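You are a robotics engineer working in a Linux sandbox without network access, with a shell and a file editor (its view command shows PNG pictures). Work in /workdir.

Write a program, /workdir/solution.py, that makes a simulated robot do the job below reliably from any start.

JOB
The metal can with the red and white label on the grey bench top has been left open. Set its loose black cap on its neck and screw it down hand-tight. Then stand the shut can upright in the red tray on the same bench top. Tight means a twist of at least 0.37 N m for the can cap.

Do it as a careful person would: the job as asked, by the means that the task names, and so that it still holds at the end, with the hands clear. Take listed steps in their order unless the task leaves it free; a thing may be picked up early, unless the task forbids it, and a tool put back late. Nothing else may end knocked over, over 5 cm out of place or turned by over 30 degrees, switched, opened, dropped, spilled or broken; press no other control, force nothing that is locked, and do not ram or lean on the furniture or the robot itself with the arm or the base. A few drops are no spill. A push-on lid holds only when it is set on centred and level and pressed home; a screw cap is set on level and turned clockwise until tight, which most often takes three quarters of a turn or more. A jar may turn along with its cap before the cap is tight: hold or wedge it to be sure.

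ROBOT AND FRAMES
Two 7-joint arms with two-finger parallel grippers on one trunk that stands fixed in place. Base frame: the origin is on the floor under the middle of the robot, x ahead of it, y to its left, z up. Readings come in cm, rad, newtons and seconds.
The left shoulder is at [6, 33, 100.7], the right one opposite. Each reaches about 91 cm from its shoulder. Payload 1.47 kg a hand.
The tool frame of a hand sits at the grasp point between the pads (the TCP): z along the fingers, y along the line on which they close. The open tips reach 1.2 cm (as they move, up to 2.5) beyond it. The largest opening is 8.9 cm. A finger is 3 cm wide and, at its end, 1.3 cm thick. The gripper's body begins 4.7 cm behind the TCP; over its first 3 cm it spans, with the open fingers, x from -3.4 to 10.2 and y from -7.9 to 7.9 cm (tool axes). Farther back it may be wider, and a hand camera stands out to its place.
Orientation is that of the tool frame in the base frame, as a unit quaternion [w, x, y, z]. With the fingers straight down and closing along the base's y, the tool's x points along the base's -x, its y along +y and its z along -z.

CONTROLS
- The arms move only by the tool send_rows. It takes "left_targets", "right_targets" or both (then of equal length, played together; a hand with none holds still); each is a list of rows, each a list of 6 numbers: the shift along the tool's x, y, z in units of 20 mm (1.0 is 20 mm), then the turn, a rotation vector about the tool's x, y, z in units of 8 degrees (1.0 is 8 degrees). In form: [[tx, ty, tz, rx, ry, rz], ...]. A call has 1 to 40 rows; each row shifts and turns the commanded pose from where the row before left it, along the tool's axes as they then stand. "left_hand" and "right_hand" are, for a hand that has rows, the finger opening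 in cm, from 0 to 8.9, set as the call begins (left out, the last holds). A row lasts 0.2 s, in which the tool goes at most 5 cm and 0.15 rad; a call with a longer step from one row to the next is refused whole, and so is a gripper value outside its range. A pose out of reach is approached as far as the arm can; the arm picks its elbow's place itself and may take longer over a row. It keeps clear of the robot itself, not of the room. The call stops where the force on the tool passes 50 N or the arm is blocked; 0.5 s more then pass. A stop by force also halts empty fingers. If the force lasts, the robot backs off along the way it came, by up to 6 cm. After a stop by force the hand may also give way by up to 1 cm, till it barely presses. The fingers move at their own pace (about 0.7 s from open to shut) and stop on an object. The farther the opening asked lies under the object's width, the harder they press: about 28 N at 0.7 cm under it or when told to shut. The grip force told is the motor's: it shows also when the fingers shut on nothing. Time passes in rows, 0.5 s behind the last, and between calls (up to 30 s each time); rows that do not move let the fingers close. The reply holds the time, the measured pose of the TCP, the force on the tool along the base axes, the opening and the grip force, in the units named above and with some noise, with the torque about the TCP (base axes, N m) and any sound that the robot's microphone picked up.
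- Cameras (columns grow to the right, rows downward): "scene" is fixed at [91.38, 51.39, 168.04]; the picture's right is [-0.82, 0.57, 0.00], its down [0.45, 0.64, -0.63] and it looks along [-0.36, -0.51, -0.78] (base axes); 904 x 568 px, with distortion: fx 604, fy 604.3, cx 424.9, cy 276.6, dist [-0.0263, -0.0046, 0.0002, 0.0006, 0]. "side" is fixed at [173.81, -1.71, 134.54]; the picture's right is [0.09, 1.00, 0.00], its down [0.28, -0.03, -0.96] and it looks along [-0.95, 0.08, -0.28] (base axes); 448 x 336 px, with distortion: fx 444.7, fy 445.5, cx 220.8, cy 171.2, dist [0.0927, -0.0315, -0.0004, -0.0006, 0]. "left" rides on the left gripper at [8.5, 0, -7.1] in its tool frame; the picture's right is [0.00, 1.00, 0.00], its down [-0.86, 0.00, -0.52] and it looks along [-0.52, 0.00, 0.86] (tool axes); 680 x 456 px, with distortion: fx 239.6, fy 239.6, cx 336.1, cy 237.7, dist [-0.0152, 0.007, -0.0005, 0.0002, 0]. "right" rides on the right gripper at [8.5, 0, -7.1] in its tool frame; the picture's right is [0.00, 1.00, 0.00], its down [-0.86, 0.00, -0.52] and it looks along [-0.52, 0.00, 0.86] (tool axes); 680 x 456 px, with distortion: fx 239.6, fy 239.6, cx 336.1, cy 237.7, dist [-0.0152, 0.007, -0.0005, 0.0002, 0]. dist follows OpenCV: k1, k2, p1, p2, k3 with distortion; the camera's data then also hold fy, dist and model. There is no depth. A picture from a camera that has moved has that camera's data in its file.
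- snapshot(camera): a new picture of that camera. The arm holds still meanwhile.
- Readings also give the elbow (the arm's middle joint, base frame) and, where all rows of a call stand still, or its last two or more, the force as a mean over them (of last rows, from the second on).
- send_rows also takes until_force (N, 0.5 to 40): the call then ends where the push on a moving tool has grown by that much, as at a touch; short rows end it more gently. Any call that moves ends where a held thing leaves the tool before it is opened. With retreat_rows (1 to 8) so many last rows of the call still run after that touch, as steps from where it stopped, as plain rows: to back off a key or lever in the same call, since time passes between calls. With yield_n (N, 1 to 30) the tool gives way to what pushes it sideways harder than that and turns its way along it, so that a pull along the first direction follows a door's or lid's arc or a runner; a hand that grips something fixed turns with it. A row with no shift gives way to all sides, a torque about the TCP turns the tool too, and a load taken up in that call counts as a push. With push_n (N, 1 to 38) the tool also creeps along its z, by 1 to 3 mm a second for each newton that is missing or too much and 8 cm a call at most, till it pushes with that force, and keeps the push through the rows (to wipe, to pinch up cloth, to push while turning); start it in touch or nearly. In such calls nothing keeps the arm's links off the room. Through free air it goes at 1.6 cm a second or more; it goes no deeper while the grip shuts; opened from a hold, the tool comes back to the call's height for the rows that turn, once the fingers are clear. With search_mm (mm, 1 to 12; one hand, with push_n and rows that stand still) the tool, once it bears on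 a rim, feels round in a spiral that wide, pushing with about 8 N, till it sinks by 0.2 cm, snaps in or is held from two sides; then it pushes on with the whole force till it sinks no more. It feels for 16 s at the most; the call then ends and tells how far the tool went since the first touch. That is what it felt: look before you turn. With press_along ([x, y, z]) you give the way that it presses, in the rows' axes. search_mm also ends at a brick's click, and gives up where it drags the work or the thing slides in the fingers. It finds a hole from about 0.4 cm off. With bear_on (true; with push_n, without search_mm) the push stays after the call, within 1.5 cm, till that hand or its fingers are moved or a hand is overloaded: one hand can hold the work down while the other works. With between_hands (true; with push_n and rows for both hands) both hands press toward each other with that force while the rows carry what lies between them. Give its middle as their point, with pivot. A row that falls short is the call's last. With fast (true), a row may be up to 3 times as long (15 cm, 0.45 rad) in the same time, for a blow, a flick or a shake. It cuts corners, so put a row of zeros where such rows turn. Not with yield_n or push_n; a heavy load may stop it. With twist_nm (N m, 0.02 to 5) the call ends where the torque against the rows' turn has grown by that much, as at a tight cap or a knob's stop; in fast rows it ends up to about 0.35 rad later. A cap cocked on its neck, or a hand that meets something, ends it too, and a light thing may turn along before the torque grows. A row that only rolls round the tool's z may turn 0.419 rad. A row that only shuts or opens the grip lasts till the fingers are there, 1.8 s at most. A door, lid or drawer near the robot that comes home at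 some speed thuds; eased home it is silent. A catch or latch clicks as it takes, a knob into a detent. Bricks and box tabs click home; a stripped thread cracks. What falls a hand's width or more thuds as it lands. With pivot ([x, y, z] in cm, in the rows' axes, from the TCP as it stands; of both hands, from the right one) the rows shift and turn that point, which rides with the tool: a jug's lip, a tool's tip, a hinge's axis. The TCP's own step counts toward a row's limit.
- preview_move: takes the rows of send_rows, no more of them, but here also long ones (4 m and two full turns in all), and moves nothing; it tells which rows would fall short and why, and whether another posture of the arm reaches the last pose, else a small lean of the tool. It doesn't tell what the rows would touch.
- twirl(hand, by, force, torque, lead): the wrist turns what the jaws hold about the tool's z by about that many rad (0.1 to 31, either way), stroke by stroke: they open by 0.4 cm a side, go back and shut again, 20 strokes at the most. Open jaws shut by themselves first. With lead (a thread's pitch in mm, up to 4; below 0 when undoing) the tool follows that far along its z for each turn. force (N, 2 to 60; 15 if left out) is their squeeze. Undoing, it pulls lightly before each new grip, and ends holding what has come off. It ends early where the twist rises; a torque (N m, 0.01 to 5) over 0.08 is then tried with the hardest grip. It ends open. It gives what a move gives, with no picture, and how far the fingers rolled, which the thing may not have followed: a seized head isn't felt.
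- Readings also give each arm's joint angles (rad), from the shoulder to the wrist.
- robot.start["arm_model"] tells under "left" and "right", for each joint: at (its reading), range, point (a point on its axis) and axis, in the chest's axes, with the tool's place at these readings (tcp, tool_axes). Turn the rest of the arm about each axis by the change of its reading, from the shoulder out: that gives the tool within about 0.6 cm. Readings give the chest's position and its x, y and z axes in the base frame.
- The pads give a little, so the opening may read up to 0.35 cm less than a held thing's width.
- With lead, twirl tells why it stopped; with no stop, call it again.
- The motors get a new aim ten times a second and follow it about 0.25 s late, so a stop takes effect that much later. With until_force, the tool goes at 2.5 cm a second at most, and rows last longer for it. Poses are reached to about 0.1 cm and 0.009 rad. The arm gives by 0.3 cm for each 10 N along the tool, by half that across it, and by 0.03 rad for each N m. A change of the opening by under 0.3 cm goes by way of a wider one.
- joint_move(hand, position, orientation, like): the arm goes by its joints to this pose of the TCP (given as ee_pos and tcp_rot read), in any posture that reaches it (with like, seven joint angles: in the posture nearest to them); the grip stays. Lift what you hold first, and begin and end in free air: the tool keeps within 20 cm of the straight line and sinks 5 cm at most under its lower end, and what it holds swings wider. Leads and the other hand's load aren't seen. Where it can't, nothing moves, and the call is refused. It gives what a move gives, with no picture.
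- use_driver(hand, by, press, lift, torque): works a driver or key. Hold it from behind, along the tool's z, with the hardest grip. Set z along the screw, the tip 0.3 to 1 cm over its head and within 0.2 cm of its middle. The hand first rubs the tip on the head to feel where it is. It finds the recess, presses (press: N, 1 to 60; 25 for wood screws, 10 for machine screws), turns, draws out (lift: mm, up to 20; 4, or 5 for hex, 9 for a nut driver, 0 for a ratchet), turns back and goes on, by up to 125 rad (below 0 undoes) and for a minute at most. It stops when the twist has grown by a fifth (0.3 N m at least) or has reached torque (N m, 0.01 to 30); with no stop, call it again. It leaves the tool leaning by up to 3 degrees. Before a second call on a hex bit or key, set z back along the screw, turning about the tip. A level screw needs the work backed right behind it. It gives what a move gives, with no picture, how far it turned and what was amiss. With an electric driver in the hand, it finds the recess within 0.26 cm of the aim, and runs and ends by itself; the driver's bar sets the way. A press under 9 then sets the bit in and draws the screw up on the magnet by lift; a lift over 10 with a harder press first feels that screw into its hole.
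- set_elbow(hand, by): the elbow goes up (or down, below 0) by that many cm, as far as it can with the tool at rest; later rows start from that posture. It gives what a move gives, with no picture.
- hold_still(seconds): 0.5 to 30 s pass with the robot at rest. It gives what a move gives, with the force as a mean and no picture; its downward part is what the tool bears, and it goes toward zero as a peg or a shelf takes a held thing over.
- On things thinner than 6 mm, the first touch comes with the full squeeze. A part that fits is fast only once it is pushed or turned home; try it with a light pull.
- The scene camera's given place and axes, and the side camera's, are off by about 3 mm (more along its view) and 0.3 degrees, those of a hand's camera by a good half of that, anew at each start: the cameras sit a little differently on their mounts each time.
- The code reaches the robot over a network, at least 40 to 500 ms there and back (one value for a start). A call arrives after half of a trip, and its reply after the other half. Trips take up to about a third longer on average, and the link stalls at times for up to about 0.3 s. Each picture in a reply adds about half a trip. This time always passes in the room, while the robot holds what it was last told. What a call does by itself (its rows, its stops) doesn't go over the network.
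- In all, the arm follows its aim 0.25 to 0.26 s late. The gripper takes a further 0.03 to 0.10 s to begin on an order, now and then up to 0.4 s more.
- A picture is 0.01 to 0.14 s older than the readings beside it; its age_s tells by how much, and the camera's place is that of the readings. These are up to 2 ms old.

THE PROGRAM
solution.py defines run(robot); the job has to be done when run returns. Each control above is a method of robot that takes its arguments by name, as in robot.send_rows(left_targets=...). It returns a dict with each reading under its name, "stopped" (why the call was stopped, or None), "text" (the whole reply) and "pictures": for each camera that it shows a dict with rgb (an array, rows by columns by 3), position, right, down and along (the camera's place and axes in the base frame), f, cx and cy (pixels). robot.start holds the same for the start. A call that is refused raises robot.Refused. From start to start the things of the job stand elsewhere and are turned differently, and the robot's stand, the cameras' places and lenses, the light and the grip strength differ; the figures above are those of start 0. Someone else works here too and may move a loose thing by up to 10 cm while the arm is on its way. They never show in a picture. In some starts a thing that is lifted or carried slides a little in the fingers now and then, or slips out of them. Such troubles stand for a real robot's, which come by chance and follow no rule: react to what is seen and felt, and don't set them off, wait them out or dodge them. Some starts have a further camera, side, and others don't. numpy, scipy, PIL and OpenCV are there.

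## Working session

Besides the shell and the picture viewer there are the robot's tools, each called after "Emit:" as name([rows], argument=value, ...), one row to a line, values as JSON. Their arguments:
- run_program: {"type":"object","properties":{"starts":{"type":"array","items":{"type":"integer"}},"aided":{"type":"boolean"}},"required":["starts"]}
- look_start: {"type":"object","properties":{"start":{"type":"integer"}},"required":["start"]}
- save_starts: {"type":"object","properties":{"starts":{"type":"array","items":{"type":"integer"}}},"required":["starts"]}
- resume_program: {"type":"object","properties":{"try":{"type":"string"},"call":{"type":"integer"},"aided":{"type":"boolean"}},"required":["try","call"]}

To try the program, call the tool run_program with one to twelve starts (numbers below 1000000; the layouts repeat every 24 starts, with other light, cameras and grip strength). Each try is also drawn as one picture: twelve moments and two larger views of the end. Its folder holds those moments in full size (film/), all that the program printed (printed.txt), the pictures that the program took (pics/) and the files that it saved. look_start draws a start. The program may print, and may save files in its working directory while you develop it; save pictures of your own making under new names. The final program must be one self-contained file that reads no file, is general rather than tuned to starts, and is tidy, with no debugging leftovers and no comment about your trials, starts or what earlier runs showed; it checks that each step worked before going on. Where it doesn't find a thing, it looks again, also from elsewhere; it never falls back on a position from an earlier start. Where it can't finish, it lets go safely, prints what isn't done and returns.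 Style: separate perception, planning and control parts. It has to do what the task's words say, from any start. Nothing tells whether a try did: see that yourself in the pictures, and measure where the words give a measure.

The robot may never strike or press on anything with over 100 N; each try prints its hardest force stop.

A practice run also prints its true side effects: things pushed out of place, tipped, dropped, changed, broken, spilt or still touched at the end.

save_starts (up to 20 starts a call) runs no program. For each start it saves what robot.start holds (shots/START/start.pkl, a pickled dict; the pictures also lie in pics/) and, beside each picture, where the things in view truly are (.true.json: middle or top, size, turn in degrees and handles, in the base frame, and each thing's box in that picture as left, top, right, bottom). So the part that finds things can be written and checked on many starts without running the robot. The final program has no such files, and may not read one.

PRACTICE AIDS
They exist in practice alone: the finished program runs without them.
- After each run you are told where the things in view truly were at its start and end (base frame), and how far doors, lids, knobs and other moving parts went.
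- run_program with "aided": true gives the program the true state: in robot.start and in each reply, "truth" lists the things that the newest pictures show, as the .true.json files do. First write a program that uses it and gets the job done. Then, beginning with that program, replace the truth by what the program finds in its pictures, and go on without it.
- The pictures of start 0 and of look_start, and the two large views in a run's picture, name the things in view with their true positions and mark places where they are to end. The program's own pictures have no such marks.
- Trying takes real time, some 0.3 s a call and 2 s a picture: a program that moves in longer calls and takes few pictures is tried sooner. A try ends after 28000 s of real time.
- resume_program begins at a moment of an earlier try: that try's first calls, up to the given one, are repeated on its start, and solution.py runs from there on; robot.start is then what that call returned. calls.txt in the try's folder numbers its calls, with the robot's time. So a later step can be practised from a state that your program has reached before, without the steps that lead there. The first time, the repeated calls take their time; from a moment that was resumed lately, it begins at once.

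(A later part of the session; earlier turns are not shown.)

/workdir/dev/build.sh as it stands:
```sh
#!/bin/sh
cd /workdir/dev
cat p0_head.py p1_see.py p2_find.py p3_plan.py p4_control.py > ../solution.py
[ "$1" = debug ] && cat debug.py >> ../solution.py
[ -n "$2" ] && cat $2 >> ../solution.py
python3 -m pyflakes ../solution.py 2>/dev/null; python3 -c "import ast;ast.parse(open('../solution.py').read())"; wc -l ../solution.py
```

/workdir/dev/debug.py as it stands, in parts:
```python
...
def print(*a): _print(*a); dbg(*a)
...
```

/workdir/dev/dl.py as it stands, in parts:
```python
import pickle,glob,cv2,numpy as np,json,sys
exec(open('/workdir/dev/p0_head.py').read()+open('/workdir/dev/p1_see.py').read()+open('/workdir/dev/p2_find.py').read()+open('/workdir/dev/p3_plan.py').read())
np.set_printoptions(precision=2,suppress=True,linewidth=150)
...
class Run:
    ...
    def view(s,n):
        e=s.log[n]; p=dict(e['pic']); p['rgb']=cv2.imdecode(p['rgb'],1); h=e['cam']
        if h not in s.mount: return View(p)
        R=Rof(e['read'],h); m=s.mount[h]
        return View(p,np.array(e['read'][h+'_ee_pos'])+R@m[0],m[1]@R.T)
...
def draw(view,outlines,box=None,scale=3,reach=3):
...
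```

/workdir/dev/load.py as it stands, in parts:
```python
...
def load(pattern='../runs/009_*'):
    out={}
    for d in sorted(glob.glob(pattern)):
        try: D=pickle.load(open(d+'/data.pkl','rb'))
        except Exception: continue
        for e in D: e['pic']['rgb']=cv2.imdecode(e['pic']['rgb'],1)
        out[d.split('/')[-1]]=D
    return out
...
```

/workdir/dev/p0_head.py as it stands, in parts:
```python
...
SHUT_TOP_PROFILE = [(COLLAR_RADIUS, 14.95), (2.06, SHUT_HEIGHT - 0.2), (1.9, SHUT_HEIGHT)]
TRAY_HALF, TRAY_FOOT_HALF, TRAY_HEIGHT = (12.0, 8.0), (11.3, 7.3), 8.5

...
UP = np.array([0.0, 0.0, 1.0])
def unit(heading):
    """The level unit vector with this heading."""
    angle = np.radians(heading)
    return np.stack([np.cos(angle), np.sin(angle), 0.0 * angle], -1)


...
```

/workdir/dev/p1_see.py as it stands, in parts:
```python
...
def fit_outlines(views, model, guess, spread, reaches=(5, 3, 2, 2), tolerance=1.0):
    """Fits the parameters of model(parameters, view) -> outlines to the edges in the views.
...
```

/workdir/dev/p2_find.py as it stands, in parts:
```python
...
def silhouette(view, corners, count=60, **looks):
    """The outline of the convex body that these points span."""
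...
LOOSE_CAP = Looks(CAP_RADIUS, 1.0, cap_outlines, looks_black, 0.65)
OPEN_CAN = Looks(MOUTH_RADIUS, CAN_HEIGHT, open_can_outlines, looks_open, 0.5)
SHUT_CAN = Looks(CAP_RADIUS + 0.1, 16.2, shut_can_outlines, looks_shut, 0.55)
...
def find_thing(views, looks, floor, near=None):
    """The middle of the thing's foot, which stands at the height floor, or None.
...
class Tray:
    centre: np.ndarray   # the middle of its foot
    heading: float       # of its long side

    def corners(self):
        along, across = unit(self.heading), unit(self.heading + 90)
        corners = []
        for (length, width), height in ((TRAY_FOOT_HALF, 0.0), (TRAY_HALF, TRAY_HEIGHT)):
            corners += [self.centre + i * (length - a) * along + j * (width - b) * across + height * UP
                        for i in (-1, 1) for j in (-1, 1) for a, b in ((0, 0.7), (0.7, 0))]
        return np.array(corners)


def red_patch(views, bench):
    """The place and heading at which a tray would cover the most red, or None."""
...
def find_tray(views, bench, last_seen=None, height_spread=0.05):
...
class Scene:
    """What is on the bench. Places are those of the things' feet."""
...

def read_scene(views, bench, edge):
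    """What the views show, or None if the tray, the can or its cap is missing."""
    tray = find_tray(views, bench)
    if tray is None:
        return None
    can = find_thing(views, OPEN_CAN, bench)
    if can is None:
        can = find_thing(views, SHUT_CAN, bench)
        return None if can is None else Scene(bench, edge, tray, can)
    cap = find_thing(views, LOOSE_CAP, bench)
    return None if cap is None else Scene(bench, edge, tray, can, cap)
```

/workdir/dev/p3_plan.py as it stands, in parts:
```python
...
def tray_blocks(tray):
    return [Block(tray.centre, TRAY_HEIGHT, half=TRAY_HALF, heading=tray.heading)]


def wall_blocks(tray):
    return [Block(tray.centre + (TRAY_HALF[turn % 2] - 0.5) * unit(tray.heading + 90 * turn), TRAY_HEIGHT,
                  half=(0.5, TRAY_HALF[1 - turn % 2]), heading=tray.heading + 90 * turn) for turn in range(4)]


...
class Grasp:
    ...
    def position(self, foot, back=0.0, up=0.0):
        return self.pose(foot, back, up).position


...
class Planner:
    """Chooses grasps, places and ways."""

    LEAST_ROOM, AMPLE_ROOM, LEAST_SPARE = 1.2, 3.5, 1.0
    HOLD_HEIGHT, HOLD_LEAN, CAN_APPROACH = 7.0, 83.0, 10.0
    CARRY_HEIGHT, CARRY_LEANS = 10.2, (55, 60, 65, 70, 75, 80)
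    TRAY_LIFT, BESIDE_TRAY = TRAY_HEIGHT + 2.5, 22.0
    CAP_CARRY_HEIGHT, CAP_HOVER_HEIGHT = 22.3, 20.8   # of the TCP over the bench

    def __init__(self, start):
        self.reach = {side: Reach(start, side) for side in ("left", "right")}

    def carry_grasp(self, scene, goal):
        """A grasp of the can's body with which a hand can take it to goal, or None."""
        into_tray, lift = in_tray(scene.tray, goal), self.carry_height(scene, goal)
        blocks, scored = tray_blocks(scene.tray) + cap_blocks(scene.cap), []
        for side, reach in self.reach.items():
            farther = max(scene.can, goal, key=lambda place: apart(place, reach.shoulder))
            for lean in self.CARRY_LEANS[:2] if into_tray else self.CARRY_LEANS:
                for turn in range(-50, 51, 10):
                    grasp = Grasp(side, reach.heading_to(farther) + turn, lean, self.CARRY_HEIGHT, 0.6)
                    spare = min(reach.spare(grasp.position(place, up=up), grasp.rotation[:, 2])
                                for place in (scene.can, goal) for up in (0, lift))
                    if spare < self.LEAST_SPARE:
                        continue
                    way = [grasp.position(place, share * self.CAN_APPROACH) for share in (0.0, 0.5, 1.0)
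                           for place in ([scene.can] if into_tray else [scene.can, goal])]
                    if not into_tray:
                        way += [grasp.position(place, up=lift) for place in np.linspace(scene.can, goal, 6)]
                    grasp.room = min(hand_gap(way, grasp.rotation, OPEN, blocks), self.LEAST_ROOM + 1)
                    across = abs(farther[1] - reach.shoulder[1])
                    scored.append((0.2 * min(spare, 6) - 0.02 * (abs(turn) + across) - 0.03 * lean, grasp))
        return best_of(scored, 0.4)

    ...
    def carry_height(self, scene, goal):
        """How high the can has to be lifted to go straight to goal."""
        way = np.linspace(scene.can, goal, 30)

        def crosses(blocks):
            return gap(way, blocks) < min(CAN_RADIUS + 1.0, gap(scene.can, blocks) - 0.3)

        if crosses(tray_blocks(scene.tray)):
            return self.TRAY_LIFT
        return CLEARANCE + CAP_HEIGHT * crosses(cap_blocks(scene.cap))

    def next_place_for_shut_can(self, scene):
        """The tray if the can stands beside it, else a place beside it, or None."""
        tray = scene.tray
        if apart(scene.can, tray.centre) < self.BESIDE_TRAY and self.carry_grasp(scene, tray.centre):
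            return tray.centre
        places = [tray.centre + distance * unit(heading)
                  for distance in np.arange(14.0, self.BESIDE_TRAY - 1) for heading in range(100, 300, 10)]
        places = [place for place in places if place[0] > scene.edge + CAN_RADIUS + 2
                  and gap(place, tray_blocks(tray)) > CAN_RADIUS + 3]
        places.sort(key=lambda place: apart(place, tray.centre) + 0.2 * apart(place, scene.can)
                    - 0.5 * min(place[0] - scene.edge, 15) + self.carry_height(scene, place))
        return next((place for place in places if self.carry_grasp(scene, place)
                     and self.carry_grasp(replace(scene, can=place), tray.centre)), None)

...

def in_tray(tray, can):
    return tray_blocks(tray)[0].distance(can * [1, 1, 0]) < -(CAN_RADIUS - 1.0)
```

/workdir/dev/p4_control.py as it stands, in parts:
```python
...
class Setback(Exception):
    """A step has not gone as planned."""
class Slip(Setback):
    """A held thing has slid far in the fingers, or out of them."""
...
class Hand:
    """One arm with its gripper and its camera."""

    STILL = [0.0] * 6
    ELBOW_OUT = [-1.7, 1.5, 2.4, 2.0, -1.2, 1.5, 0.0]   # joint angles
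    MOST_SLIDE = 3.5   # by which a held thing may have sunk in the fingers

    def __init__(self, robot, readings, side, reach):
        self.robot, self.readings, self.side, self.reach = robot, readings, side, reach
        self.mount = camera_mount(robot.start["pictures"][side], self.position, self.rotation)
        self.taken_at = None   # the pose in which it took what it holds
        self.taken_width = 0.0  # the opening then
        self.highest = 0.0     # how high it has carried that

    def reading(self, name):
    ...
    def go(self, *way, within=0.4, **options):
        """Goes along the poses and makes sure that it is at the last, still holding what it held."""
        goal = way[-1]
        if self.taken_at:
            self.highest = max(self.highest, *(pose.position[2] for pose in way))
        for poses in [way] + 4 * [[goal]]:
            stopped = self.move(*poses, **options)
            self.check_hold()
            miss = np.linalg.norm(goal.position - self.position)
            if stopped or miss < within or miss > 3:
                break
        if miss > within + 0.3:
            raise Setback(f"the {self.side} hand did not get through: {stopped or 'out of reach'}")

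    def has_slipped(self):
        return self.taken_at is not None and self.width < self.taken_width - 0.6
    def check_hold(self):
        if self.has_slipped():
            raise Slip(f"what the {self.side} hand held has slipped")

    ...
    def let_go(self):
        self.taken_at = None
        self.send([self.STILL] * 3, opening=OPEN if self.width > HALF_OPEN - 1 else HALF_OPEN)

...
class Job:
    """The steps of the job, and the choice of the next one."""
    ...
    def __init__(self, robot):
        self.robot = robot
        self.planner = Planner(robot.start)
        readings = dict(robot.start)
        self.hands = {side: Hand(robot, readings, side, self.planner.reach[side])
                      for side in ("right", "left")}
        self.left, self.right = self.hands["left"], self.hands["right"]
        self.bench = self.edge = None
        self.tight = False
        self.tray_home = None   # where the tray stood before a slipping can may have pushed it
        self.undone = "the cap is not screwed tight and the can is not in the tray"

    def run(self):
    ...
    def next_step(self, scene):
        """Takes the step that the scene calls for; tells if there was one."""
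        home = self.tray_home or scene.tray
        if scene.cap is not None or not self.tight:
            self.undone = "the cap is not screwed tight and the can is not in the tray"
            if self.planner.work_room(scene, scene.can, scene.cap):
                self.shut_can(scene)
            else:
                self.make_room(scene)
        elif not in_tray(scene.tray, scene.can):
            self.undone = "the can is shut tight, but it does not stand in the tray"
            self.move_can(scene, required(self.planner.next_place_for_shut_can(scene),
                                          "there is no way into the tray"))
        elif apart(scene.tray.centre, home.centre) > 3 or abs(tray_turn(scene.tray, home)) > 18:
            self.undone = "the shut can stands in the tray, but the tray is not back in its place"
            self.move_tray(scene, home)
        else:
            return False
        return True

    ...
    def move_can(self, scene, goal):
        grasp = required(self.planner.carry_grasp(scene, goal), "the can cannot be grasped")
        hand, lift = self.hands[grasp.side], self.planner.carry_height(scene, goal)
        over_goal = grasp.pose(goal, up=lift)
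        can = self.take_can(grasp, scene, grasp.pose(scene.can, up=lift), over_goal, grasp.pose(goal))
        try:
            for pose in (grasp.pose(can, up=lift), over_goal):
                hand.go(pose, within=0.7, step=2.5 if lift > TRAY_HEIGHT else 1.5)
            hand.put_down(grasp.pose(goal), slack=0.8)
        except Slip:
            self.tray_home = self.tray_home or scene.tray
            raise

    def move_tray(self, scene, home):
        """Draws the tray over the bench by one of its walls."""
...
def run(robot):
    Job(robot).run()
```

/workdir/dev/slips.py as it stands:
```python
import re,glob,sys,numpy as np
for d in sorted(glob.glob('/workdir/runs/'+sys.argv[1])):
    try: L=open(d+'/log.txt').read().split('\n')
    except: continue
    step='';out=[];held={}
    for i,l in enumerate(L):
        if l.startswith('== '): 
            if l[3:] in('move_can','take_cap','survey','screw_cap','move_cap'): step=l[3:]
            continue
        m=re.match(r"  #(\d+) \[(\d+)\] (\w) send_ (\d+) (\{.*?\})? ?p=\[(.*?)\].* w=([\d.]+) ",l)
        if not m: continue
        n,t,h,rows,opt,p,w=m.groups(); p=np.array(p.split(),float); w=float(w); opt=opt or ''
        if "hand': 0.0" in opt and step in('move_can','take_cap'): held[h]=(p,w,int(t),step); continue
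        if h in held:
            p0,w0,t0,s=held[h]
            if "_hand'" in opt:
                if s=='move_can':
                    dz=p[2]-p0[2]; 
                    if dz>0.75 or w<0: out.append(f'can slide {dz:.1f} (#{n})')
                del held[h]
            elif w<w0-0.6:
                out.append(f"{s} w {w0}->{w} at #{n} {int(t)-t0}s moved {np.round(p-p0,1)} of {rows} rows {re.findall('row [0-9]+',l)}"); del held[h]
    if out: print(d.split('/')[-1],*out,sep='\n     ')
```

```bash
cd /workdir/dev; python3 slips.py '0[12]*' | cut -c1-200; ls -d ../runs/0[12]* | wc -l
```

```text
017_start10
     can slide 1.5 (#41)
     take_cap w 4.12->0.0 at #97 62s moved [ 0.3  7.2 20.1] of 12 rows ['row 8']
     move_can w 7.87->0.0 at #168 4s moved [ 0.  -0.  11.2] of 16 rows ['row 8']
017_start12
     take_cap w 4.09->0.01 at #420 4s moved [-7.3 11.6 18.4] of 10 rows ['row 10']
018_start11
     can slide 1.4 (#94)
     move_can w 7.73->0.01 at #114 3s moved [-0.1  0.2 10.9] of 15 rows ['row 7']
     can slide 11.1 (#136)
018_start12
     can slide 1.7 (#99)
018_start4
     can slide 11.0 (#117)
018_start7
     can slide 1.4 (#20)
     can slide 1.1 (#96)
     can slide 1.4 (#124)
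018_start9
     can slide 1.2 (#22)
     can slide 1.7 (#93)
     can slide 1.3 (#115)
022_start12
     can slide 1.4 (#21)
022_start17
     can slide 1.3 (#95)
     move_can w 7.94->0.0 at #114 3s moved [ 0.4  3.4 11.1] of 16 rows ['row 9']
     move_can w 7.69->0.0 at #136 3s moved [ 0.3 11.8 11. ] of 15 rows ['row 13']
022_start19
     move_can w 7.91->0.0 at #135 2s moved [-0.1  0.1 10.7] of 14 rows ['row 8']
022_start23
     can slide 1.5 (#19)
024_start19
     move_can w 7.93->0.0 at #122 2s moved [-0.1  0.2 11.2] of 14 rows ['row 8']
     can slide 1.1 (#146)
025_start35
     can slide 1.2 (#24)
     can slide 1.3 (#99)
     move_can w 7.85->0.01 at #120 2s moved [ 0.3  1.5 11.3] of 16 rows ['row 8']
025_start37
     can slide 1.3 (#97)
025_start41
     can slide 1.3 (#22)
     move_can w 7.93->4.14 at #122 4s moved [ 0.  19.9 11. ] of 16 rows []
     move_can w 7.94->4.1 at #173 4s moved [ 0.  20.3 11. ] of 16 rows []
     can slide 1.3 (#202)
025_start45
     can slide 1.5 (#25)
026_start41
     can slide 1.1 (#22)
     can slide 1.2 (#53)
     move_can w 7.92->0.0 at #157 2s moved [ 0.1 -0.3 10.9] of 5 rows ['row 5']
027_start100
     move_can w 7.84->0.0 at #121 2s moved [-0.1 -0.1 11.1] of 5 rows ['row 5']
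027_start109
     can slide 11.1 (#128)
027_start113
     can slide 1.3 (#98)
     move_can w 7.67->0.03 at #121 4s moved [-0.3 20.  10.8] of 9 rows ['row 9']
027_start118
     take_cap w 4.1->0.0 at #22 4s moved [ -2.2 -13.    1.5] of 9 rows []
77
```

```bash
cd /workdir/dev; python3 - <<'E'
s=open('p0_head.py').read()
s=s.replace("TRAY_HALF, TRAY_FOOT_HALF, TRAY_HEIGHT = (12.0, 8.0), (11.3, 7.3), 8.5","TRAY_HALF, TRAY_FOOT_HALF, TRAY_HEIGHT, TRAY_FLOOR = (12.0, 8.0), (11.3, 7.3), 8.5, 0.4")
open('p0_head.py','w').write(s)

s=open('p2_find.py').read()
s=s.replace('''    heading: float       # of its long side

''','''    heading: float       # of its long side

    @property
    def floor_centre(self):
        return self.centre + TRAY_FLOOR * UP

    def contains(self, place):
        offset = np.array([unit(self.heading), unit(self.heading + 90)]) @ (place - self.centre)
        return bool((np.abs(offset) < np.subtract(TRAY_FOOT_HALF, 1.0)).all())

''')
a=s.index('def read_scene')
s=s[:a]+'''def read_scene(views, bench, edge):
    """What the views show, or None if the tray, the can or its cap is missing."""
    tray = find_tray(views, bench)
    if tray is None:
        return None

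    def locate(looks):
        place = find_thing(views, looks, bench)
        if place is not None and tray.contains(place):
            return find_thing(views, looks, bench + TRAY_FLOOR, near=place)
        return place

    can = locate(OPEN_CAN)
    if can is None:
        can = locate(SHUT_CAN)
        return None if can is None else Scene(bench, edge, tray, can)
    cap = locate(LOOSE_CAP)
    return None if cap is None else Scene(bench, edge, tray, can, cap)


'''
open('p2_find.py','w').write(s)

s=open('p3_plan.py').read()
s=s.replace("    CARRY_HEIGHT, CARRY_LEANS = 10.2, (55, 60, 65, 70, 75, 80)\n","    CARRY_HEIGHT, CARRY_HEIGHT_IN_TRAY, CARRY_LEANS = 10.2, 11.0, (55, 60, 65, 70, 75, 80)\n")
s=s.replace("        into_tray, lift = in_tray(scene.tray, goal), self.carry_height(scene, goal)\n","        into_tray, lift = scene.tray.contains(goal), self.carry_height(scene, goal)\n        height = self.CARRY_HEIGHT_IN_TRAY if scene.tray.contains(scene.can) else self.CARRY_HEIGHT\n")
s=s.replace("turn, lean, self.CARRY_HEIGHT, 0.6)","turn, lean, height, 0.6)")
s=s.replace("        if crosses(tray_blocks(scene.tray)):","        if crosses(wall_blocks(scene.tray)):")
s=s.replace('''self.carry_grasp(scene, tray.centre):
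            return tray.centre''','''self.carry_grasp(scene, tray.floor_centre):
            return tray.floor_centre''')
s=s.replace("self.carry_grasp(replace(scene, can=place), tray.centre)), None)","self.carry_grasp(replace(scene, can=place), tray.floor_centre)), None)")
a=s.index('def in_tray')
s=s[:a]
open('p3_plan.py','w').write(s)

s=open('p4_control.py').read()
s=s.replace("    MOST_SLIDE = 3.5   # by which a held thing may have sunk in the fingers\n","    MOST_SLIDE = 6.0   # by which a held can may have sunk in the fingers\n")
s=s.replace('''        self.check_hold()
        if not -slack + 0.1 < self.position[2] - pose.position[2] < self.MOST_SLIDE:
            raise Setback("it did not come to stand where it should")
        self.let_go()
''','''        self.check_hold()
        slide = self.position[2] - pose.position[2]
        if not -slack + 0.1 < slide < self.MOST_SLIDE:
            raise Setback("it did not come to stand where it should")
        self.let_go()
        if slide > 2.0:
            raise Slip(f"what the {self.side} hand held had slid by {slide:.0f} cm")
''')
s=s.replace('''        self.tight = False
        self.tray_home''','''        self.tight = False
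        self.set_down = False   # whether the can was last set down gently
        self.tray_home''')
s=s.replace("        elif not in_tray(scene.tray, scene.can):\n","        elif not (scene.tray.contains(scene.can) and self.set_down):\n")
s=s.replace('''        try:
            for pose in (grasp.pose(can, up=lift), over_goal):''','''        self.set_down = False
        try:
            for pose in (grasp.pose(can, up=lift), over_goal):''')
s=s.replace('''            self.tray_home = self.tray_home or scene.tray
            raise
''','''            self.tray_home = self.tray_home or scene.tray
            raise
        self.set_down = True
''')
open('p4_control.py','w').write(s)
E
grep -n "in_tray" p*.py; tail -5 p3_plan.py; cat exp15.py; cat > t_in.py <<'E'
from dl import *
for i,s,edge,tc,ty,can,cap in pickle.load(open('layouts.pkl','rb')):
    P=Planner(s); T=Tray(tc,ty); o=f'{i:2} {tc[:2]} {ty} '
    for a,b in ((0,0),(7,3),(7,-3),(-7,3),(-7,-3)):
        c=T.floor_centre+a*unit(ty)+b*unit(ty+90); sc=Scene(80,max(edge,55),T,c)
        g=P.carry_grasp(sc,T.floor_centre)
        o+=f'| {g.side[0]} {g.heading:.0f} {g.lean} {g.room:.1f} {P.carry_height(sc,T.floor_centre)} ' if g else '| None '
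    print(o)
E
python3 t_in.py
```

```text
def tray_turn(tray, home):
    """By how much the tray has to turn to stand as it did at home."""
    return (home.heading - tray.heading + 90) % 180 - 90


def experiment(spy):
    job=Job(spy); real=job.move_can
    def move_can(scene,goal):
        real(scene,goal)
        if in_tray(scene.tray,goal):
            job.tray_home=Tray(scene.tray.centre+np.array([-1.,-12,0]),scene.tray.heading+25); print('fake home',job.tray_home)
    job.move_can=move_can; job.run()
 0 [73.1 27.4] 119.0 | l -5 55 0.7 1.3 | l -5 55 0.7 1.3 | l -5 55 0.7 1.3 | l -11 55 0.7 1.3 | l -8 55 0.7 1.3 
 1 [65.3 37.9] -22.0 | l 5 55 0.7 1.3 | l 4 55 0.7 1.3 | l -0 55 0.7 1.3 | l 5 55 0.7 1.3 | l 5 55 0.7 1.3 
 2 [71.  28.3] -109.0 | l -4 55 0.7 1.3 | l -11 55 0.7 1.3 | l -4 55 0.7 1.3 | l 1 55 0.7 1.3 | l -4 55 0.7 1.3 
 3 [67.7 29.2] -89.0 | l -4 55 0.7 1.3 | l -9 55 0.7 1.3 | l -4 55 0.7 1.3 | l 3 55 0.7 1.3 | l -4 55 0.7 1.3 
 4 [70.9 22.6] -43.0 | l -9 55 0.7 1.3 | l -10 55 0.7 1.3 | l -14 55 0.7 1.3 | l -9 55 0.7 1.3 | l -9 55 0.7 1.3 
 5 [72.  37.5] 77.0 | l 4 55 0.7 1.3 | l 4 55 0.7 1.3 | l 9 55 0.7 1.3 | l 4 55 0.7 1.3 | l -3 55 0.7 1.3 
 6 [66.1 33. ] 35.0 | l 0 55 0.7 1.3 | l 6 55 0.7 1.3 | l 1 55 0.7 1.3 | l 0 55 0.7 1.3 | l 0 55 0.7 1.3 
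 7 [71.4 38.2] -15.0 | l 5 55 0.7 1.3 | l 5 55 0.7 1.3 | l 0 55 0.7 1.3 | l 5 55 0.7 1.3 | l 5 55 0.7 1.3 
 8 [73.3 27.8] 116.0 | l -4 55 0.7 1.3 | l -4 55 0.7 1.3 | l -4 55 0.7 1.3 | l -11 55 0.7 1.3 | l -8 55 0.7 1.3 
 9 [73.5 30.3] -21.0 | l -2 55 0.7 1.3 | l -2 55 0.7 1.3 | l -6 55 0.7 1.3 | l -2 55 0.7 1.3 | l -2 55 0.7 1.3 
10 [70.   6.5] 8.0 | l -23 55 0.7 1.3 | l -18 55 0.7 1.3 | l -22 55 0.7 1.3 | l -23 55 0.7 1.3 | l -23 55 0.7 1.3 
11 [70.4 23. ] 70.0 | l -9 55 0.7 1.3 | l -9 55 0.7 1.3 | l -4 55 0.7 1.3 | l -9 55 0.7 1.3 | l -15 55 0.7 1.3 
12 [71.  47.4] -54.0 | l 12 55 0.7 1.3 | l 8 55 0.7 1.3 | l 6 55 0.7 1.3 | l 19 55 0.7 1.3 | l 12 55 0.7 1.3 
13 [72.8 29.7] 80.0 | l -3 55 0.7 1.3 | l -3 55 0.7 1.3 | l 2 55 0.7 1.3 | l -3 55 0.7 1.3 | l -9 55 0.7 1.3 
14 [67.  30.9] -78.0 | l -2 55 0.7 1.3 | l -7 55 0.7 1.3 | l -2 55 0.7 1.3 | l 5 55 0.7 1.3 | l -2 55 0.7 1.3 
15 [71.6 40.3] 15.0 | l 6 55 0.7 1.3 | l 10 55 0.7 1.3 | l 5 55 0.7 1.3 | l 6 55 0.7 1.3 | l 6 55 0.7 1.3 
16 [74.3 34. ] 67.0 | l 1 55 0.7 1.3 | l 7 55 0.7 1.3 | l 5 55 0.7 1.3 | l 1 55 0.7 1.3 | l -6 55 0.7 1.3 
17 [72.4 19.6] -90.0 | l -11 55 0.7 1.3 | l -16 55 0.7 1.3 | l -11 55 0.7 1.3 | l -5 55 0.7 1.3 | l -11 55 0.7 1.3 
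18 [70.8 30.5] 23.0 | l -2 55 0.7 1.3 | l 2 55 0.7 1.3 | l -2 55 0.7 1.3 | l -2 55 0.7 1.3 | l -2 55 0.7 1.3 
19 [74.  10.7] -151.0 | l -18 55 0.7 1.3 | l -18 55 0.7 1.3 | l -18 55 0.7 1.3 | l -16 55 0.7 1.3 | l -13 55 0.7 1.3 
20 [67.6 31.8] -152.0 | l -1 55 0.7 1.3 | l -1 55 0.7 1.3 | l -1 55 0.7 1.3 | l -0 55 0.7 1.3 | l 4 55 0.7 1.3 
21 [70.7 18.8] 69.0 | l -12 55 0.7 1.3 | l -12 55 0.7 1.3 | l -7 55 0.7 1.3 | l -12 55 0.7 1.3 | l -19 55 0.7 1.3 
22 [80.8 11. ] -102.0 | l -16 55 0.7 1.3 | l -21 55 0.7 1.3 | l -16 55 0.7 1.3 | l -11 55 0.7 1.3 | l -16 55 0.7 1.3 
23 [70.9  8.2] -2.0 | l -21 55 0.7 1.3 | l -17 55 0.7 1.3 | l -21 55 0.7 1.3 | l -21 55 0.7 1.3 | l -21 55 0.7 1.3 
```

```bash
cd /workdir/dev; cat > exp16.py <<'E'

def experiment(spy):
    job=Job(spy); real=job.move_can; done=[]
    k=int(abs(spy.start['left_ee_pos'][0]*100))
    def move_can(scene,goal):
        if scene.tray.contains(goal) and not done:
            done.append(1); a,b=[(6.3,2.6),(-6.3,2.6),(6.3,-2.6),(-6.3,-2.6)][k%4]
            grasp=job.planner.carry_grasp; g=grasp(scene,goal); job.planner.carry_grasp=lambda s,go:replace(g,height=11.0)
            try: real(scene,goal+a*unit(scene.tray.heading)+b*unit(scene.tray.heading+90))
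            finally: job.planner.carry_grasp=grasp
            job.set_down=False; print('fake drop',a,b)
        else: real(scene,goal)
    job.move_can=move_can; job.run()
E
./build.sh debug exp16.py
```

```text
1395 ../solution.py
```

Emit:
run_program(starts=[109,113,97,118,119,108], aided=true)

```text
start 109: the program ran to its end; ended at 371 s after 167 calls; force stops 0; side effects: none; picture: runs/028_start109/film.png
truly, at the start (base frame, cm): empty cement can middle [66.8, 3.0, 88.4], turned 38.0 degrees; red parts tray middle [72.8, 29.7, 84.2], turned 80.0 degrees
truly, at the end (base frame, cm): empty cement can middle [72.4, 30.0, 88.8], turned 42.0 degrees; red parts tray middle [72.8, 29.7, 84.2], turned 80.0 degrees; can cap middle [72.4, 30.0, 96.7], turned 2.0 degrees
truly, parts that move: left out button slides from 0 (shut) to 4 (open) mm: -0 at the start, -0 to -0 on the way, -0 at the end; enabling button slides from 0 (shut) to 4 (open) mm: -0 at the start, -0 to -0 on the way, -0 at the end; mode switch turns from 0 (shut) to 60 (open) degrees: 0 at the start, 0 to 0 on the way, 0 at the end
The cap is tightened to 0.67 N m.
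fake drop 6.3 2.6
Done: the can is shut tight and stands in the tray.

start 113: the program ran to its end; ended at 318 s after 165 calls; force stops 0; side effects: none; picture: runs/028_start113/film.png
truly, at the start (base frame, cm): empty cement can middle [78.4, -8.7, 88.4], turned -73.0 degrees; red parts tray middle [72.4, 19.6, 84.2], turned -90.0 degrees
truly, at the end (base frame, cm): empty cement can middle [72.4, 19.7, 88.8], turned -56.0 degrees; red parts tray middle [72.4, 19.6, 84.2], turned -90.0 degrees; can cap middle [72.4, 19.7, 96.8], turned 19.0 degrees
truly, parts that move: left out button slides from 0 (shut) to 4 (open) mm: -0 at the start, -0 to -0 on the way, -0 at the end; enabling button slides from 0 (shut) to 4 (open) mm: -0 at the start, -0 to -0 on the way, -0 at the end; mode switch turns from 0 (shut) to 60 (open) degrees: 0 at the start, 0 to 0 on the way, 0 at the end
The cap is tightened to 0.66 N m.
fake drop 6.3 2.6
Done: the can is shut tight and stands in the tray.

start 97: the program ran to its end; ended at 288 s after 141 calls; force stops 0; side effects: none; picture: runs/028_start97/film.png
truly, at the start (base frame, cm): empty cement can middle [58.4, -11.5, 88.4], turned -2.0 degrees; red parts tray middle [65.3, 37.9, 84.2], turned -22.0 degrees
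truly, at the end (base frame, cm): empty cement can middle [65.2, 38.0, 88.8], turned -10.0 degrees; red parts tray middle [65.3, 37.9, 84.2], turned -22.0 degrees; can cap middle [65.2, 38.0, 96.8], turned 0.0 degrees
truly, parts that move: left out button slides from 0 (shut) to 4 (open) mm: -0 at the start, -0 to -0 on the way, -0 at the end; enabling button slides from 0 (shut) to 4 (open) mm: -0 at the start, -0 to -0 on the way, -0 at the end; mode switch turns from 0 (shut) to 60 (open) degrees: 0 at the start, 0 to 0 on the way, 0 at the end
The cap is tightened to 0.61 N m.
fake drop 6.3 2.6
Done: the can is shut tight and stands in the tray.

start 118: the program ran to its end; ended at 458 s after 199 calls; force stops 0; side effects: none; picture: runs/028_start118/film.png
truly, at the start (base frame, cm): empty cement can middle [78.1, -7.9, 88.4], turned -88.0 degrees; red parts tray middle [80.8, 11.0, 84.2], turned -102.0 degrees
truly, at the end (base frame, cm): empty cement can middle [80.4, 10.9, 88.8], turned -86.0 degrees; red parts tray middle [80.8, 11.0, 84.2], turned -102.0 degrees; can cap middle [80.4, 10.9, 96.8], turned 7.0 degrees
truly, parts that move: left out button slides from 0 (shut) to 4 (open) mm: -0 at the start, -0 to -0 on the way, -0 at the end; right out button slides from 0 (shut) to 4 (open) mm: -0 at the start, -0 to -0 on the way, -0 at the end; left in button slides from 0 (shut) to 4 (open) mm: -0 at the start, -0 to -0 on the way, -0 at the end; right in button slides from 0 (shut) to 4 (open) mm: -0 at the start, -0 to -0 on the way, -0 at the end; reset button slides from 0 (shut) to 4 (open) mm: -0 at the start, -0 to -0 on the way, -0 at the end; enabling button slides from 0 (shut) to 4 (open) mm: -0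 at the start, -0 to -0 on the way, -0 at the end
The cap is tightened to 0.67 N m.
fake drop 6.3 2.6
Done: the can is shut tight and stands in the tray.

start 119: the program ran to its end; ended at 304 s after 141 calls; force stops 0; side effects: none; picture: runs/028_start119/film.png
truly, at the start (base frame, cm): empty cement can middle [79.0, -12.1, 88.4], turned -49.0 degrees; red parts tray middle [70.9, 8.2, 84.2], turned -2.0 degrees
truly, at the end (base frame, cm): empty cement can middle [70.9, 8.3, 88.8], turned -45.0 degrees; red parts tray middle [70.9, 8.2, 84.2], turned -2.0 degrees; can cap middle [70.9, 8.3, 96.8], turned 9.0 degrees
truly, parts that move: left out button slides from 0 (shut) to 4 (open) mm: -0 at the start, -0 to -0 on the way, -0 at the end
The cap is tightened to 0.64 N m.
fake drop -6.3 -2.6
Done: the can is shut tight and stands in the tray.

start 108: the program ran to its end; ended at 420 s after 207 calls; force stops 0; side effects: none; picture: runs/028_start108/film.png
truly, at the start (base frame, cm): empty cement can middle [83.6, -0.6, 88.4], turned 136.0 degrees; red parts tray middle [71.0, 47.4, 84.2], turned -54.0 degrees
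truly, at the end (base frame, cm): empty cement can middle [70.7, 47.5, 88.8], turned 141.0 degrees; red parts tray middle [70.9, 47.4, 84.2], turned -54.0 degrees; can cap middle [70.7, 47.5, 96.8], turned 12.0 degrees
truly, parts that move: left out button slides from 0 (shut) to 4 (open) mm: -0 at the start, -0 to -0 on the way, -0 at the end; enabling button slides from 0 (shut) to 4 (open) mm: -0 at the start, -0 to -0 on the way, -0 at the end; mode switch turns from 0 (shut) to 60 (open) degrees: 0 at the start, 0 to 0 on the way, 0 at the end
The cap is tightened to 0.61 N m.
fake drop 6.3 2.6
Setback: it did not come to stand where it should
Done: the can is shut tight and stands in the tray.
```

```bash
cd /workdir; awk '/fake drop/{f=1} f' runs/028_start108/log.txt | grep -v "find_thing\|preview\|find_tray\|joint\|set_e" | cut -c1-150,200-290 | head -70;  awk '/fake drop/{f=1} f' runs/028_start119/log.txt | grep -v "find_thing\|preview\|find_tray\|joint\|set_e" | cut -c1-150 | sed -n 8,40p
```

```text
fake drop 6.3 2.6
== clear_hands
  #127 [292] l send_ 6  p=[57.99 51.52 95.87] F=[-1. -0.  0.] Tz=0.01 w=8.88 q=[-2.   1.4  1.6  2.3 -1.9  0.6  0.5] ez=105  
  #128 [293] l send_ 4  p=[ 57.96  51.54 104.89] F=[0. 0. 0.] Tz=-0.01 w=8.88 q=[-2.   1.4  1.9  2.3 -1.6  0.7  0.4] ez=109  
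  #129 [296] l send_ 6 {'left_hand': 8.9} p=[ 50.11  48.27 118.04] F=[0. 1. 0.] Tz=-0.03 w=8.88 q=[-1.9  1.3  2.3  2.  -0.9  1.3 -0.1] ez=111  
== survey
  #132 [302] r send_ 10  p=[ 53.84 -19.89 116.02] F=[-1.  0.  0.] Tz=0.02 w=8.84 q=[-1.4  1.1  2.3  2.1 -1.3  1.3  0.8] ez=118  
  #133 [304] l send_ 9  p=[ 53.87  23.99 116.08] F=[ 0.  1. -1.] Tz=-0.01 w=8.88 q=[-1.4  1.1  2.3  2.1 -1.3  1.3  0.8] ez=117  
  #134 snap right
  #135 snap left
      read_scene -> None (2.8s)
  #136 [309] r send_ 6  p=[ 66.15 -31.84 116.13] F=[1. 2. 0.] Tz=-0.02 w=8.84 q=[-1.2  1.   2.   1.7 -1.3  1.4  0.5] ez=117  
  #137 [311] l send_ 7  p=[ 52.24  44.1  115.98] F=[-0. -0.  0.] Tz=0.02 w=8.88 q=[-1.7  1.4  2.3  2.1 -1.3  1.4  0.5] ez=110  
  #138 snap right
  #139 snap left
      read_scene -> Scene(bench=np.float64(79.93974109066274), edge=60.0, tray=Tray(centre=array([69.91, 41.87, 79.99]), heading=np.float64(36.0970933=None) (6.1s)
== move_can
== take_can
  #140 [320] r send_ 8  p=[ 50.08 -48.29 117.86] F=[-0. -0. -0.] Tz=-0.01 w=8.84 q=[-1.8  1.5  2.4  2.  -1.1  1.5  0. ] ez=106  
  #141 [322] l send_ 6  p=[ 55.12  57.8  109.84] F=[0. 0. 0.] Tz=-0.02 w=8.88 q=[-1.8  1.8  2.2  1.9 -1.2  1.3 -0.4] ez=98  
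  #142 [324] l send_ 3 {'left_hand': 8.9} p=[ 54.91  57.85 101.87] F=[ 1. -1.  0.] Tz=-0.03 w=8.88 q=[-1.9  1.8  1.9  2.  -1.2  1.1 -0.5] ez=97  
  #143 snap left
      refine_can_from_side -> [65.54 50.79 79.95] (0.0s)
  #144 [325] l send_ 3 {'left_hand': 8.9} p=[57.96 55.45 95.88] F=[-1.  0. -0.] Tz=-0.01 w=8.88 q=[-1.9  1.7  1.8  2.1 -1.2  1.  -0.5] ez=97  
  #145 snap left
      refine_can_from_side -> [65.46 50.83 79.97] (0.0s)
      tray_has_moved -> False (0.1s)
  #146 [326] l send_ 2  p=[60.14 54.15 94.16] F=[-1.  0. -0.] Tz=0.0 w=8.88 q=[-1.8  1.7  1.7  2.  -1.3  0.9 -0.5] ez=97  
  #147 [330] l send_ 7 {'until_force': 4} p=[64.99 51.27 90.35] F=[-1.  0.  1.] Tz=-0.06 w=8.88 q=[-1.7  1.7  1.6  2.  -1.3  0.8 -0.5] ez=97  
  #148 [331] l send_ 1 {'until_force': 4} p=[65.02 51.24 90.37] F=[1. 0. 1.] Tz=-0.02 w=8.88 q=[-1.7  1.7  1.6  2.  -1.3  0.7 -0.5] ez=97 stopped in ry as much as was asked; the c 
  #149 [332] l send_ 4 {'left_hand': 0.0} p=[65.04 51.3  90.33] F=[ 0.  1. -0.] Tz=0.03 w=7.84 q=[-1.7  1.7  1.6  2.  -1.3  0.7 -0.5] ez=97  
        TRUE ment can [65.3, 51.2, 88.8] 0 140.0
        TRUE can cap [65.3, 51.2, 96.8] 0 11.0
  #150 [334] l send_ 5  p=[ 65.02  51.16 101.01] F=[-0.  0. -2.] Tz=-0.02 w=7.84 q=[-1.7  1.6  1.8  1.9 -1.2  0.9 -0.4] ez=102  
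        TRUE ment can [65.2, 51.0, 99.5] 0 140.0
        TRUE can cap [65.3, 51.0, 107.4] 0 11.0
  #151 [335] l send_ 4  p=[ 69.34  42.2  101.51] F=[ 0.  0. -2.] Tz=0.01 w=7.84 q=[-1.5  1.5  1.7  1.9 -1.3  0.7 -0.2] ez=104  
        TRUE ment can [69.5, 42.1, 100.0] 0 140.0
        TRUE can cap [69.6, 42.0, 107.9] 0 11.0
  #152 [338] l send_ 24 {'until_force': 3} p=[69.35 42.25 98.24] F=[0. 0. 1.] Tz=0.02 w=7.84 q=[-1.5  1.5  1.7  1.9 -1.3  0.7 -0.2] ez=103 stopped in by as much as was asked; the c 
        TRUE ment can [69.6, 42.1, 96.7] 1 140.0
        TRUE can cap [69.6, 42.0, 104.7] 1 11.0
Setback: it did not come to stand where it should
== clear_hands
  #155 [342] l send_ 4  p=[ 69.4   42.18 101.64] F=[ 1.  1. -2.] Tz=0.05 w=7.84 q=[-1.5  1.5  1.7  1.9 -1.3  0.7 -0.2] ez=105  
        TRUE ment can [69.6, 42.1, 100.1] 1 140.0
        TRUE can cap [69.6, 42.0, 108.1] 1 11.0
  #156 [344] l send_ 6  p=[ 64.95  51.27 101.55] F=[ 1. -1. -1.] Tz=0.01 w=7.84 q=[-1.7  1.6  1.8  1.9 -1.1  0.9 -0.4] ez=102  
        TRUE ment can [65.1, 51.1, 100.0] 0 140.0
        TRUE can cap [65.2, 51.1, 107.9] 0 11.0
  #157 [350] l send_ 24 {'until_force': 3} p=[65.04 51.25 90.34] F=[ 0. -1.  0.] Tz=0.01 w=7.84 q=[-1.7  1.7  1.6  2.  -1.3  0.7 -0.5] ez=97 stopped ied by as much as was asked; the  
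        TRUE ment can [65.2, 51.1, 88.8] 0 140.0
        TRUE can cap [65.3, 51.1, 96.8] 0 11.0
  #158 [351] l send_ 3 {'left_hand': 8.9} p=[65.03 51.25 90.34] F=[0. 0. 1.] Tz=-0.03 w=8.88 q=[-1.7  1.7  1.6  2.  -1.3  0.7 -0.5] ez=97  
  #159 [353] l send_ 6  p=[59.47 54.8  94.95] F=[ 1.  0. -0.] Tz=-0.02 w=8.88 q=[-1.9  1.7  1.7  2.1 -1.2  0.9 -0.5] ez=98  
  #160 [354] l send_ 4  p=[ 59.48  54.78 104.9 ] F=[-0.  0.  0.] Tz=0.01 w=8.88 q=[-1.8  1.6  1.9  2.  -1.   1.  -0.5] ez=103  
  #161 [356] l send_ 6 {'left_hand': 8.9} p=[ 49.93  47.97 117.95] F=[-0.  0.  0.] Tz=-0.05 w=8.88 q=[-2.   1.3  2.3  2.1 -0.9  1.2 -0.1] ez=112  
== survey
  #164 [361] r send_ 10  p=[ 54.12 -19.83 116.15] F=[-0.  0.  0.] Tz=0.01 w=8.84 q=[-1.3  1.1  2.3  2.1 -1.3  1.3  0.8] ez=117  
  #165 [364] l send_ 9  p=[ 53.85  24.   116.01] F=[1. 0. 1.] Tz=-0.03 w=8.88 q=[-1.4  1.1  2.3  2.1 -1.3  1.3  0.8] ez=117  
  #166 snap right
  #167 snap left
      read_scene -> None (2.9s)
  #168 [369] r send_ 6  p=[ 66.04 -32.22 115.83] F=[-0.  0.  0.] Tz=0.03 w=8.84 q=[-1.2  1.1  2.   1.7 -1.3  1.4  0.5] ez=116  
  #169 [371] l send_ 7  p=[ 52.17  43.98 115.89] F=[-0. -1. -1.] Tz=0.01 w=8.88 q=[-1.7  1.4  2.3  2.2 -1.3  1.4  0.5] ez=109  
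  #170 snap right
  #171 snap left
      read_scene -> Scene(bench=np.float64(79.93974109066274), edge=60.0, tray=Tray(centre=array([70.89, 47.5 , 79.95]), heading=np.float64(126.072812=None) (6.0s)
== move_can
== take_can
  #110 [262] l send_ 9  p=[ 54.07  23.93 115.9 ] F=[ 1.  1. -0.] Tz=-0.04 w=8.87 q=[-1.4  1.1  2.3  2.1 -1.3  1.3  0.8] ez=117  
  #111 snap right
  #112 snap left
      read_scene -> Scene(bench=np.float64(79.96991471265193), edge=60.25, tray=Tray(centre=array([70.83,  8.23, 79.86]), heading=np.float64(178.04453
== move_can
== take_can
  #113 [268] r send_ 10  p=[ 49.99 -47.96 118.02] F=[-0. -0.  0.] Tz=0.01 w=8.88 q=[-1.7  1.6  2.4  2.  -1.2  1.5  0. ] ez=105  
  #114 [270] l send_ 6  p=[ 52.81  10.11 110.21] F=[0. 0. 1.] Tz=0.02 w=8.87 q=[-1.3  1.1  2.1  2.4 -1.7  1.   1.1] ez=117  
  #115 [271] l send_ 3 {'left_hand': 8.9} p=[ 52.95   9.89 102.89] F=[ 0.  0. -1.] Tz=-0.01 w=8.87 q=[-1.2  1.1  2.   2.4 -1.9  0.9  1.3] ez=116  
  #116 snap left
      refine_can_from_side -> [64.23  5.62 80.37] (0.0s)
  #117 [273] l send_ 3 {'left_hand': 8.9} p=[56.01  8.78 97.09] F=[-0. -0.  0.] Tz=0.0 w=8.87 q=[-1.1  1.1  1.7  2.4 -2.1  0.9  1.4] ez=115  
  #118 snap left
      refine_can_from_side -> [64.18  5.65 80.38] (0.0s)
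      tray_has_moved -> False (0.1s)
  #119 [274] l send_ 1  p=[58.24  7.9  95.42] F=[-0. -0. -0.] Tz=-0.04 w=8.87 q=[-1.   1.1  1.6  2.3 -2.2  0.9  1.4] ez=114  
  #120 [278] l send_ 8 {'until_force': 4} p=[63.54  5.86 91.29] F=[0. 0. 0.] Tz=-0.02 w=8.87 q=[-0.8  1.2  1.5  2.1 -2.3  0.8  1.4] ez=111  
  #121 [280] l send_ 4 {'left_hand': 0.0} p=[63.52  5.86 91.29] F=[-0. -0.  0.] Tz=-0.01 w=7.93 q=[-0.8  1.2  1.5  2.1 -2.3  0.8  1.4] ez=112  
  #122 [280] l send_ 1  p=[63.62  5.92 92.72] F=[ 0. -0.  0.] Tz=-0.02 w=7.93 q=[-0.8  1.2  1.5  2.1 -2.2  0.8  1.4] ez=112  
        TRUE ment can [64.1, 5.7, 90.2] 0 -46.0
        TRUE can cap [64.1, 5.7, 98.1] 0 9.0
  #123 [282] l send_ 5  p=[70.18  8.33 92.51] F=[-0. -1. -1.] Tz=0.02 w=7.93 q=[-0.8  1.2  1.4  1.9 -2.2  0.7  1.2] ez=110  
        TRUE ment can [70.7, 8.1, 90.0] 0 -46.0
        TRUE can cap [70.7, 8.2, 97.9] 0 9.0
  #124 [284] l send_ 5 {'until_force': 3} p=[70.31  8.5  91.33] F=[-1. -0. -0.] Tz=0.0 w=7.93 q=[-0.8  1.2  1.4  1.9 -2.2  0.7  1.2] ez=110 stopped in
        TRUE ment can [70.9, 8.3, 88.8] 0 -45.0
        TRUE can cap [70.8, 8.3, 96.8] 0 9.0
  #125 [285] l send_ 3 {'left_hand': 8.9} p=[70.32  8.5  91.33] F=[-0. -0. -0.] Tz=0.02 w=8.88 q=[-0.8  1.2  1.4  1.9 -2.2  0.7  1.2] ez=110  
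== clear_hands
  #128 [290] l send_ 6  p=[64.11 10.74 95.91] F=[-0. -1.  1.] Tz=0.01 w=8.88 q=[-1.   1.1  1.6  2.1 -2.1  0.8  1.3] ez=114  
  #129 [292] l send_ 4  p=[ 64.17  11.08 105.02] F=[-0.  1.  0.] Tz=0.0 w=8.88 q=[-1.   1.   1.7  2.1 -1.8  0.8  1.1] ez=117  
  #130 [295] l send_ 14 {'left_hand': 8.9} p=[ 50.14  47.69 117.83] F=[ 0. -1. -1.] Tz=0.03 w=8.88 q=[-1.9  1.4  2.3  2.  -1.   1.3 -0. ] ez=108  
== survey
```

```bash
cd /workdir/dev; cat t_tray.py; cat > v9.py <<'E'
from dl import *
r=Run('028_start108'); V=[r.view(n) for n in (134,135,138,139)]
g=red_patch(V,79.94); print(g)
def outlines(values, view):
    corners = Tray(values[:3], values[3]).corners()
    return [silhouette(view, corners, 100, contrast=-1, image="redness", least_step=0.08)]
for gg in ([*g.centre,g.heading],[71,47.4,80,126]):
    val,sup=fit_outlines(V, outlines, gg, [2, 2, .05, 10],(20, 12, 6, 4), tolerance=2.0); print(val,sup.ravel())
    if gg[3]!=126: bad=val
ims=[draw(v,outlines(bad,v),scale=1) for v in V]
cv2.imwrite('../pics/z.png',np.vstack([np.hstack(ims[:2]),np.hstack(ims[2:])]))
E
python3 v9.py
```

```text
from dl import *
rng=np.random.default_rng(0)
for i,s,edge,tc,ty,can,cap in pickle.load(open('layouts.pkl','rb')):
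    P=Planner(s); home=Tray(tc,ty); o=f'{i} {tc[:2].round()} {ty:.0f}: '
    for k in range(3):
        t=Tray(tc+rng.uniform(4,15)*unit(rng.uniform(40,110)),ty+rng.uniform(-30,30)); sc=Scene(80,edge,t,t.centre+rng.normal(0,.4,3)*[1,1,0])
        r=P.tray_grasp(sc,home)
        o+='NONE | ' if r is None else f'{r[0].side[0]} h{r[0].heading:.0f} l{r[0].lean} r{r[0].room:.1f} {(r[1]-t.centre)[:2].round()} | '
    print(o)
Tray(centre=array([70.  , 42.  , 79.94]), heading=35)
[69.92 41.87 79.99 35.98] [0.36 0.42 0.03 0.4 ]
[ 70.89  47.5   79.98 125.82] [0.58 0.88 0.05 1.  ]
```

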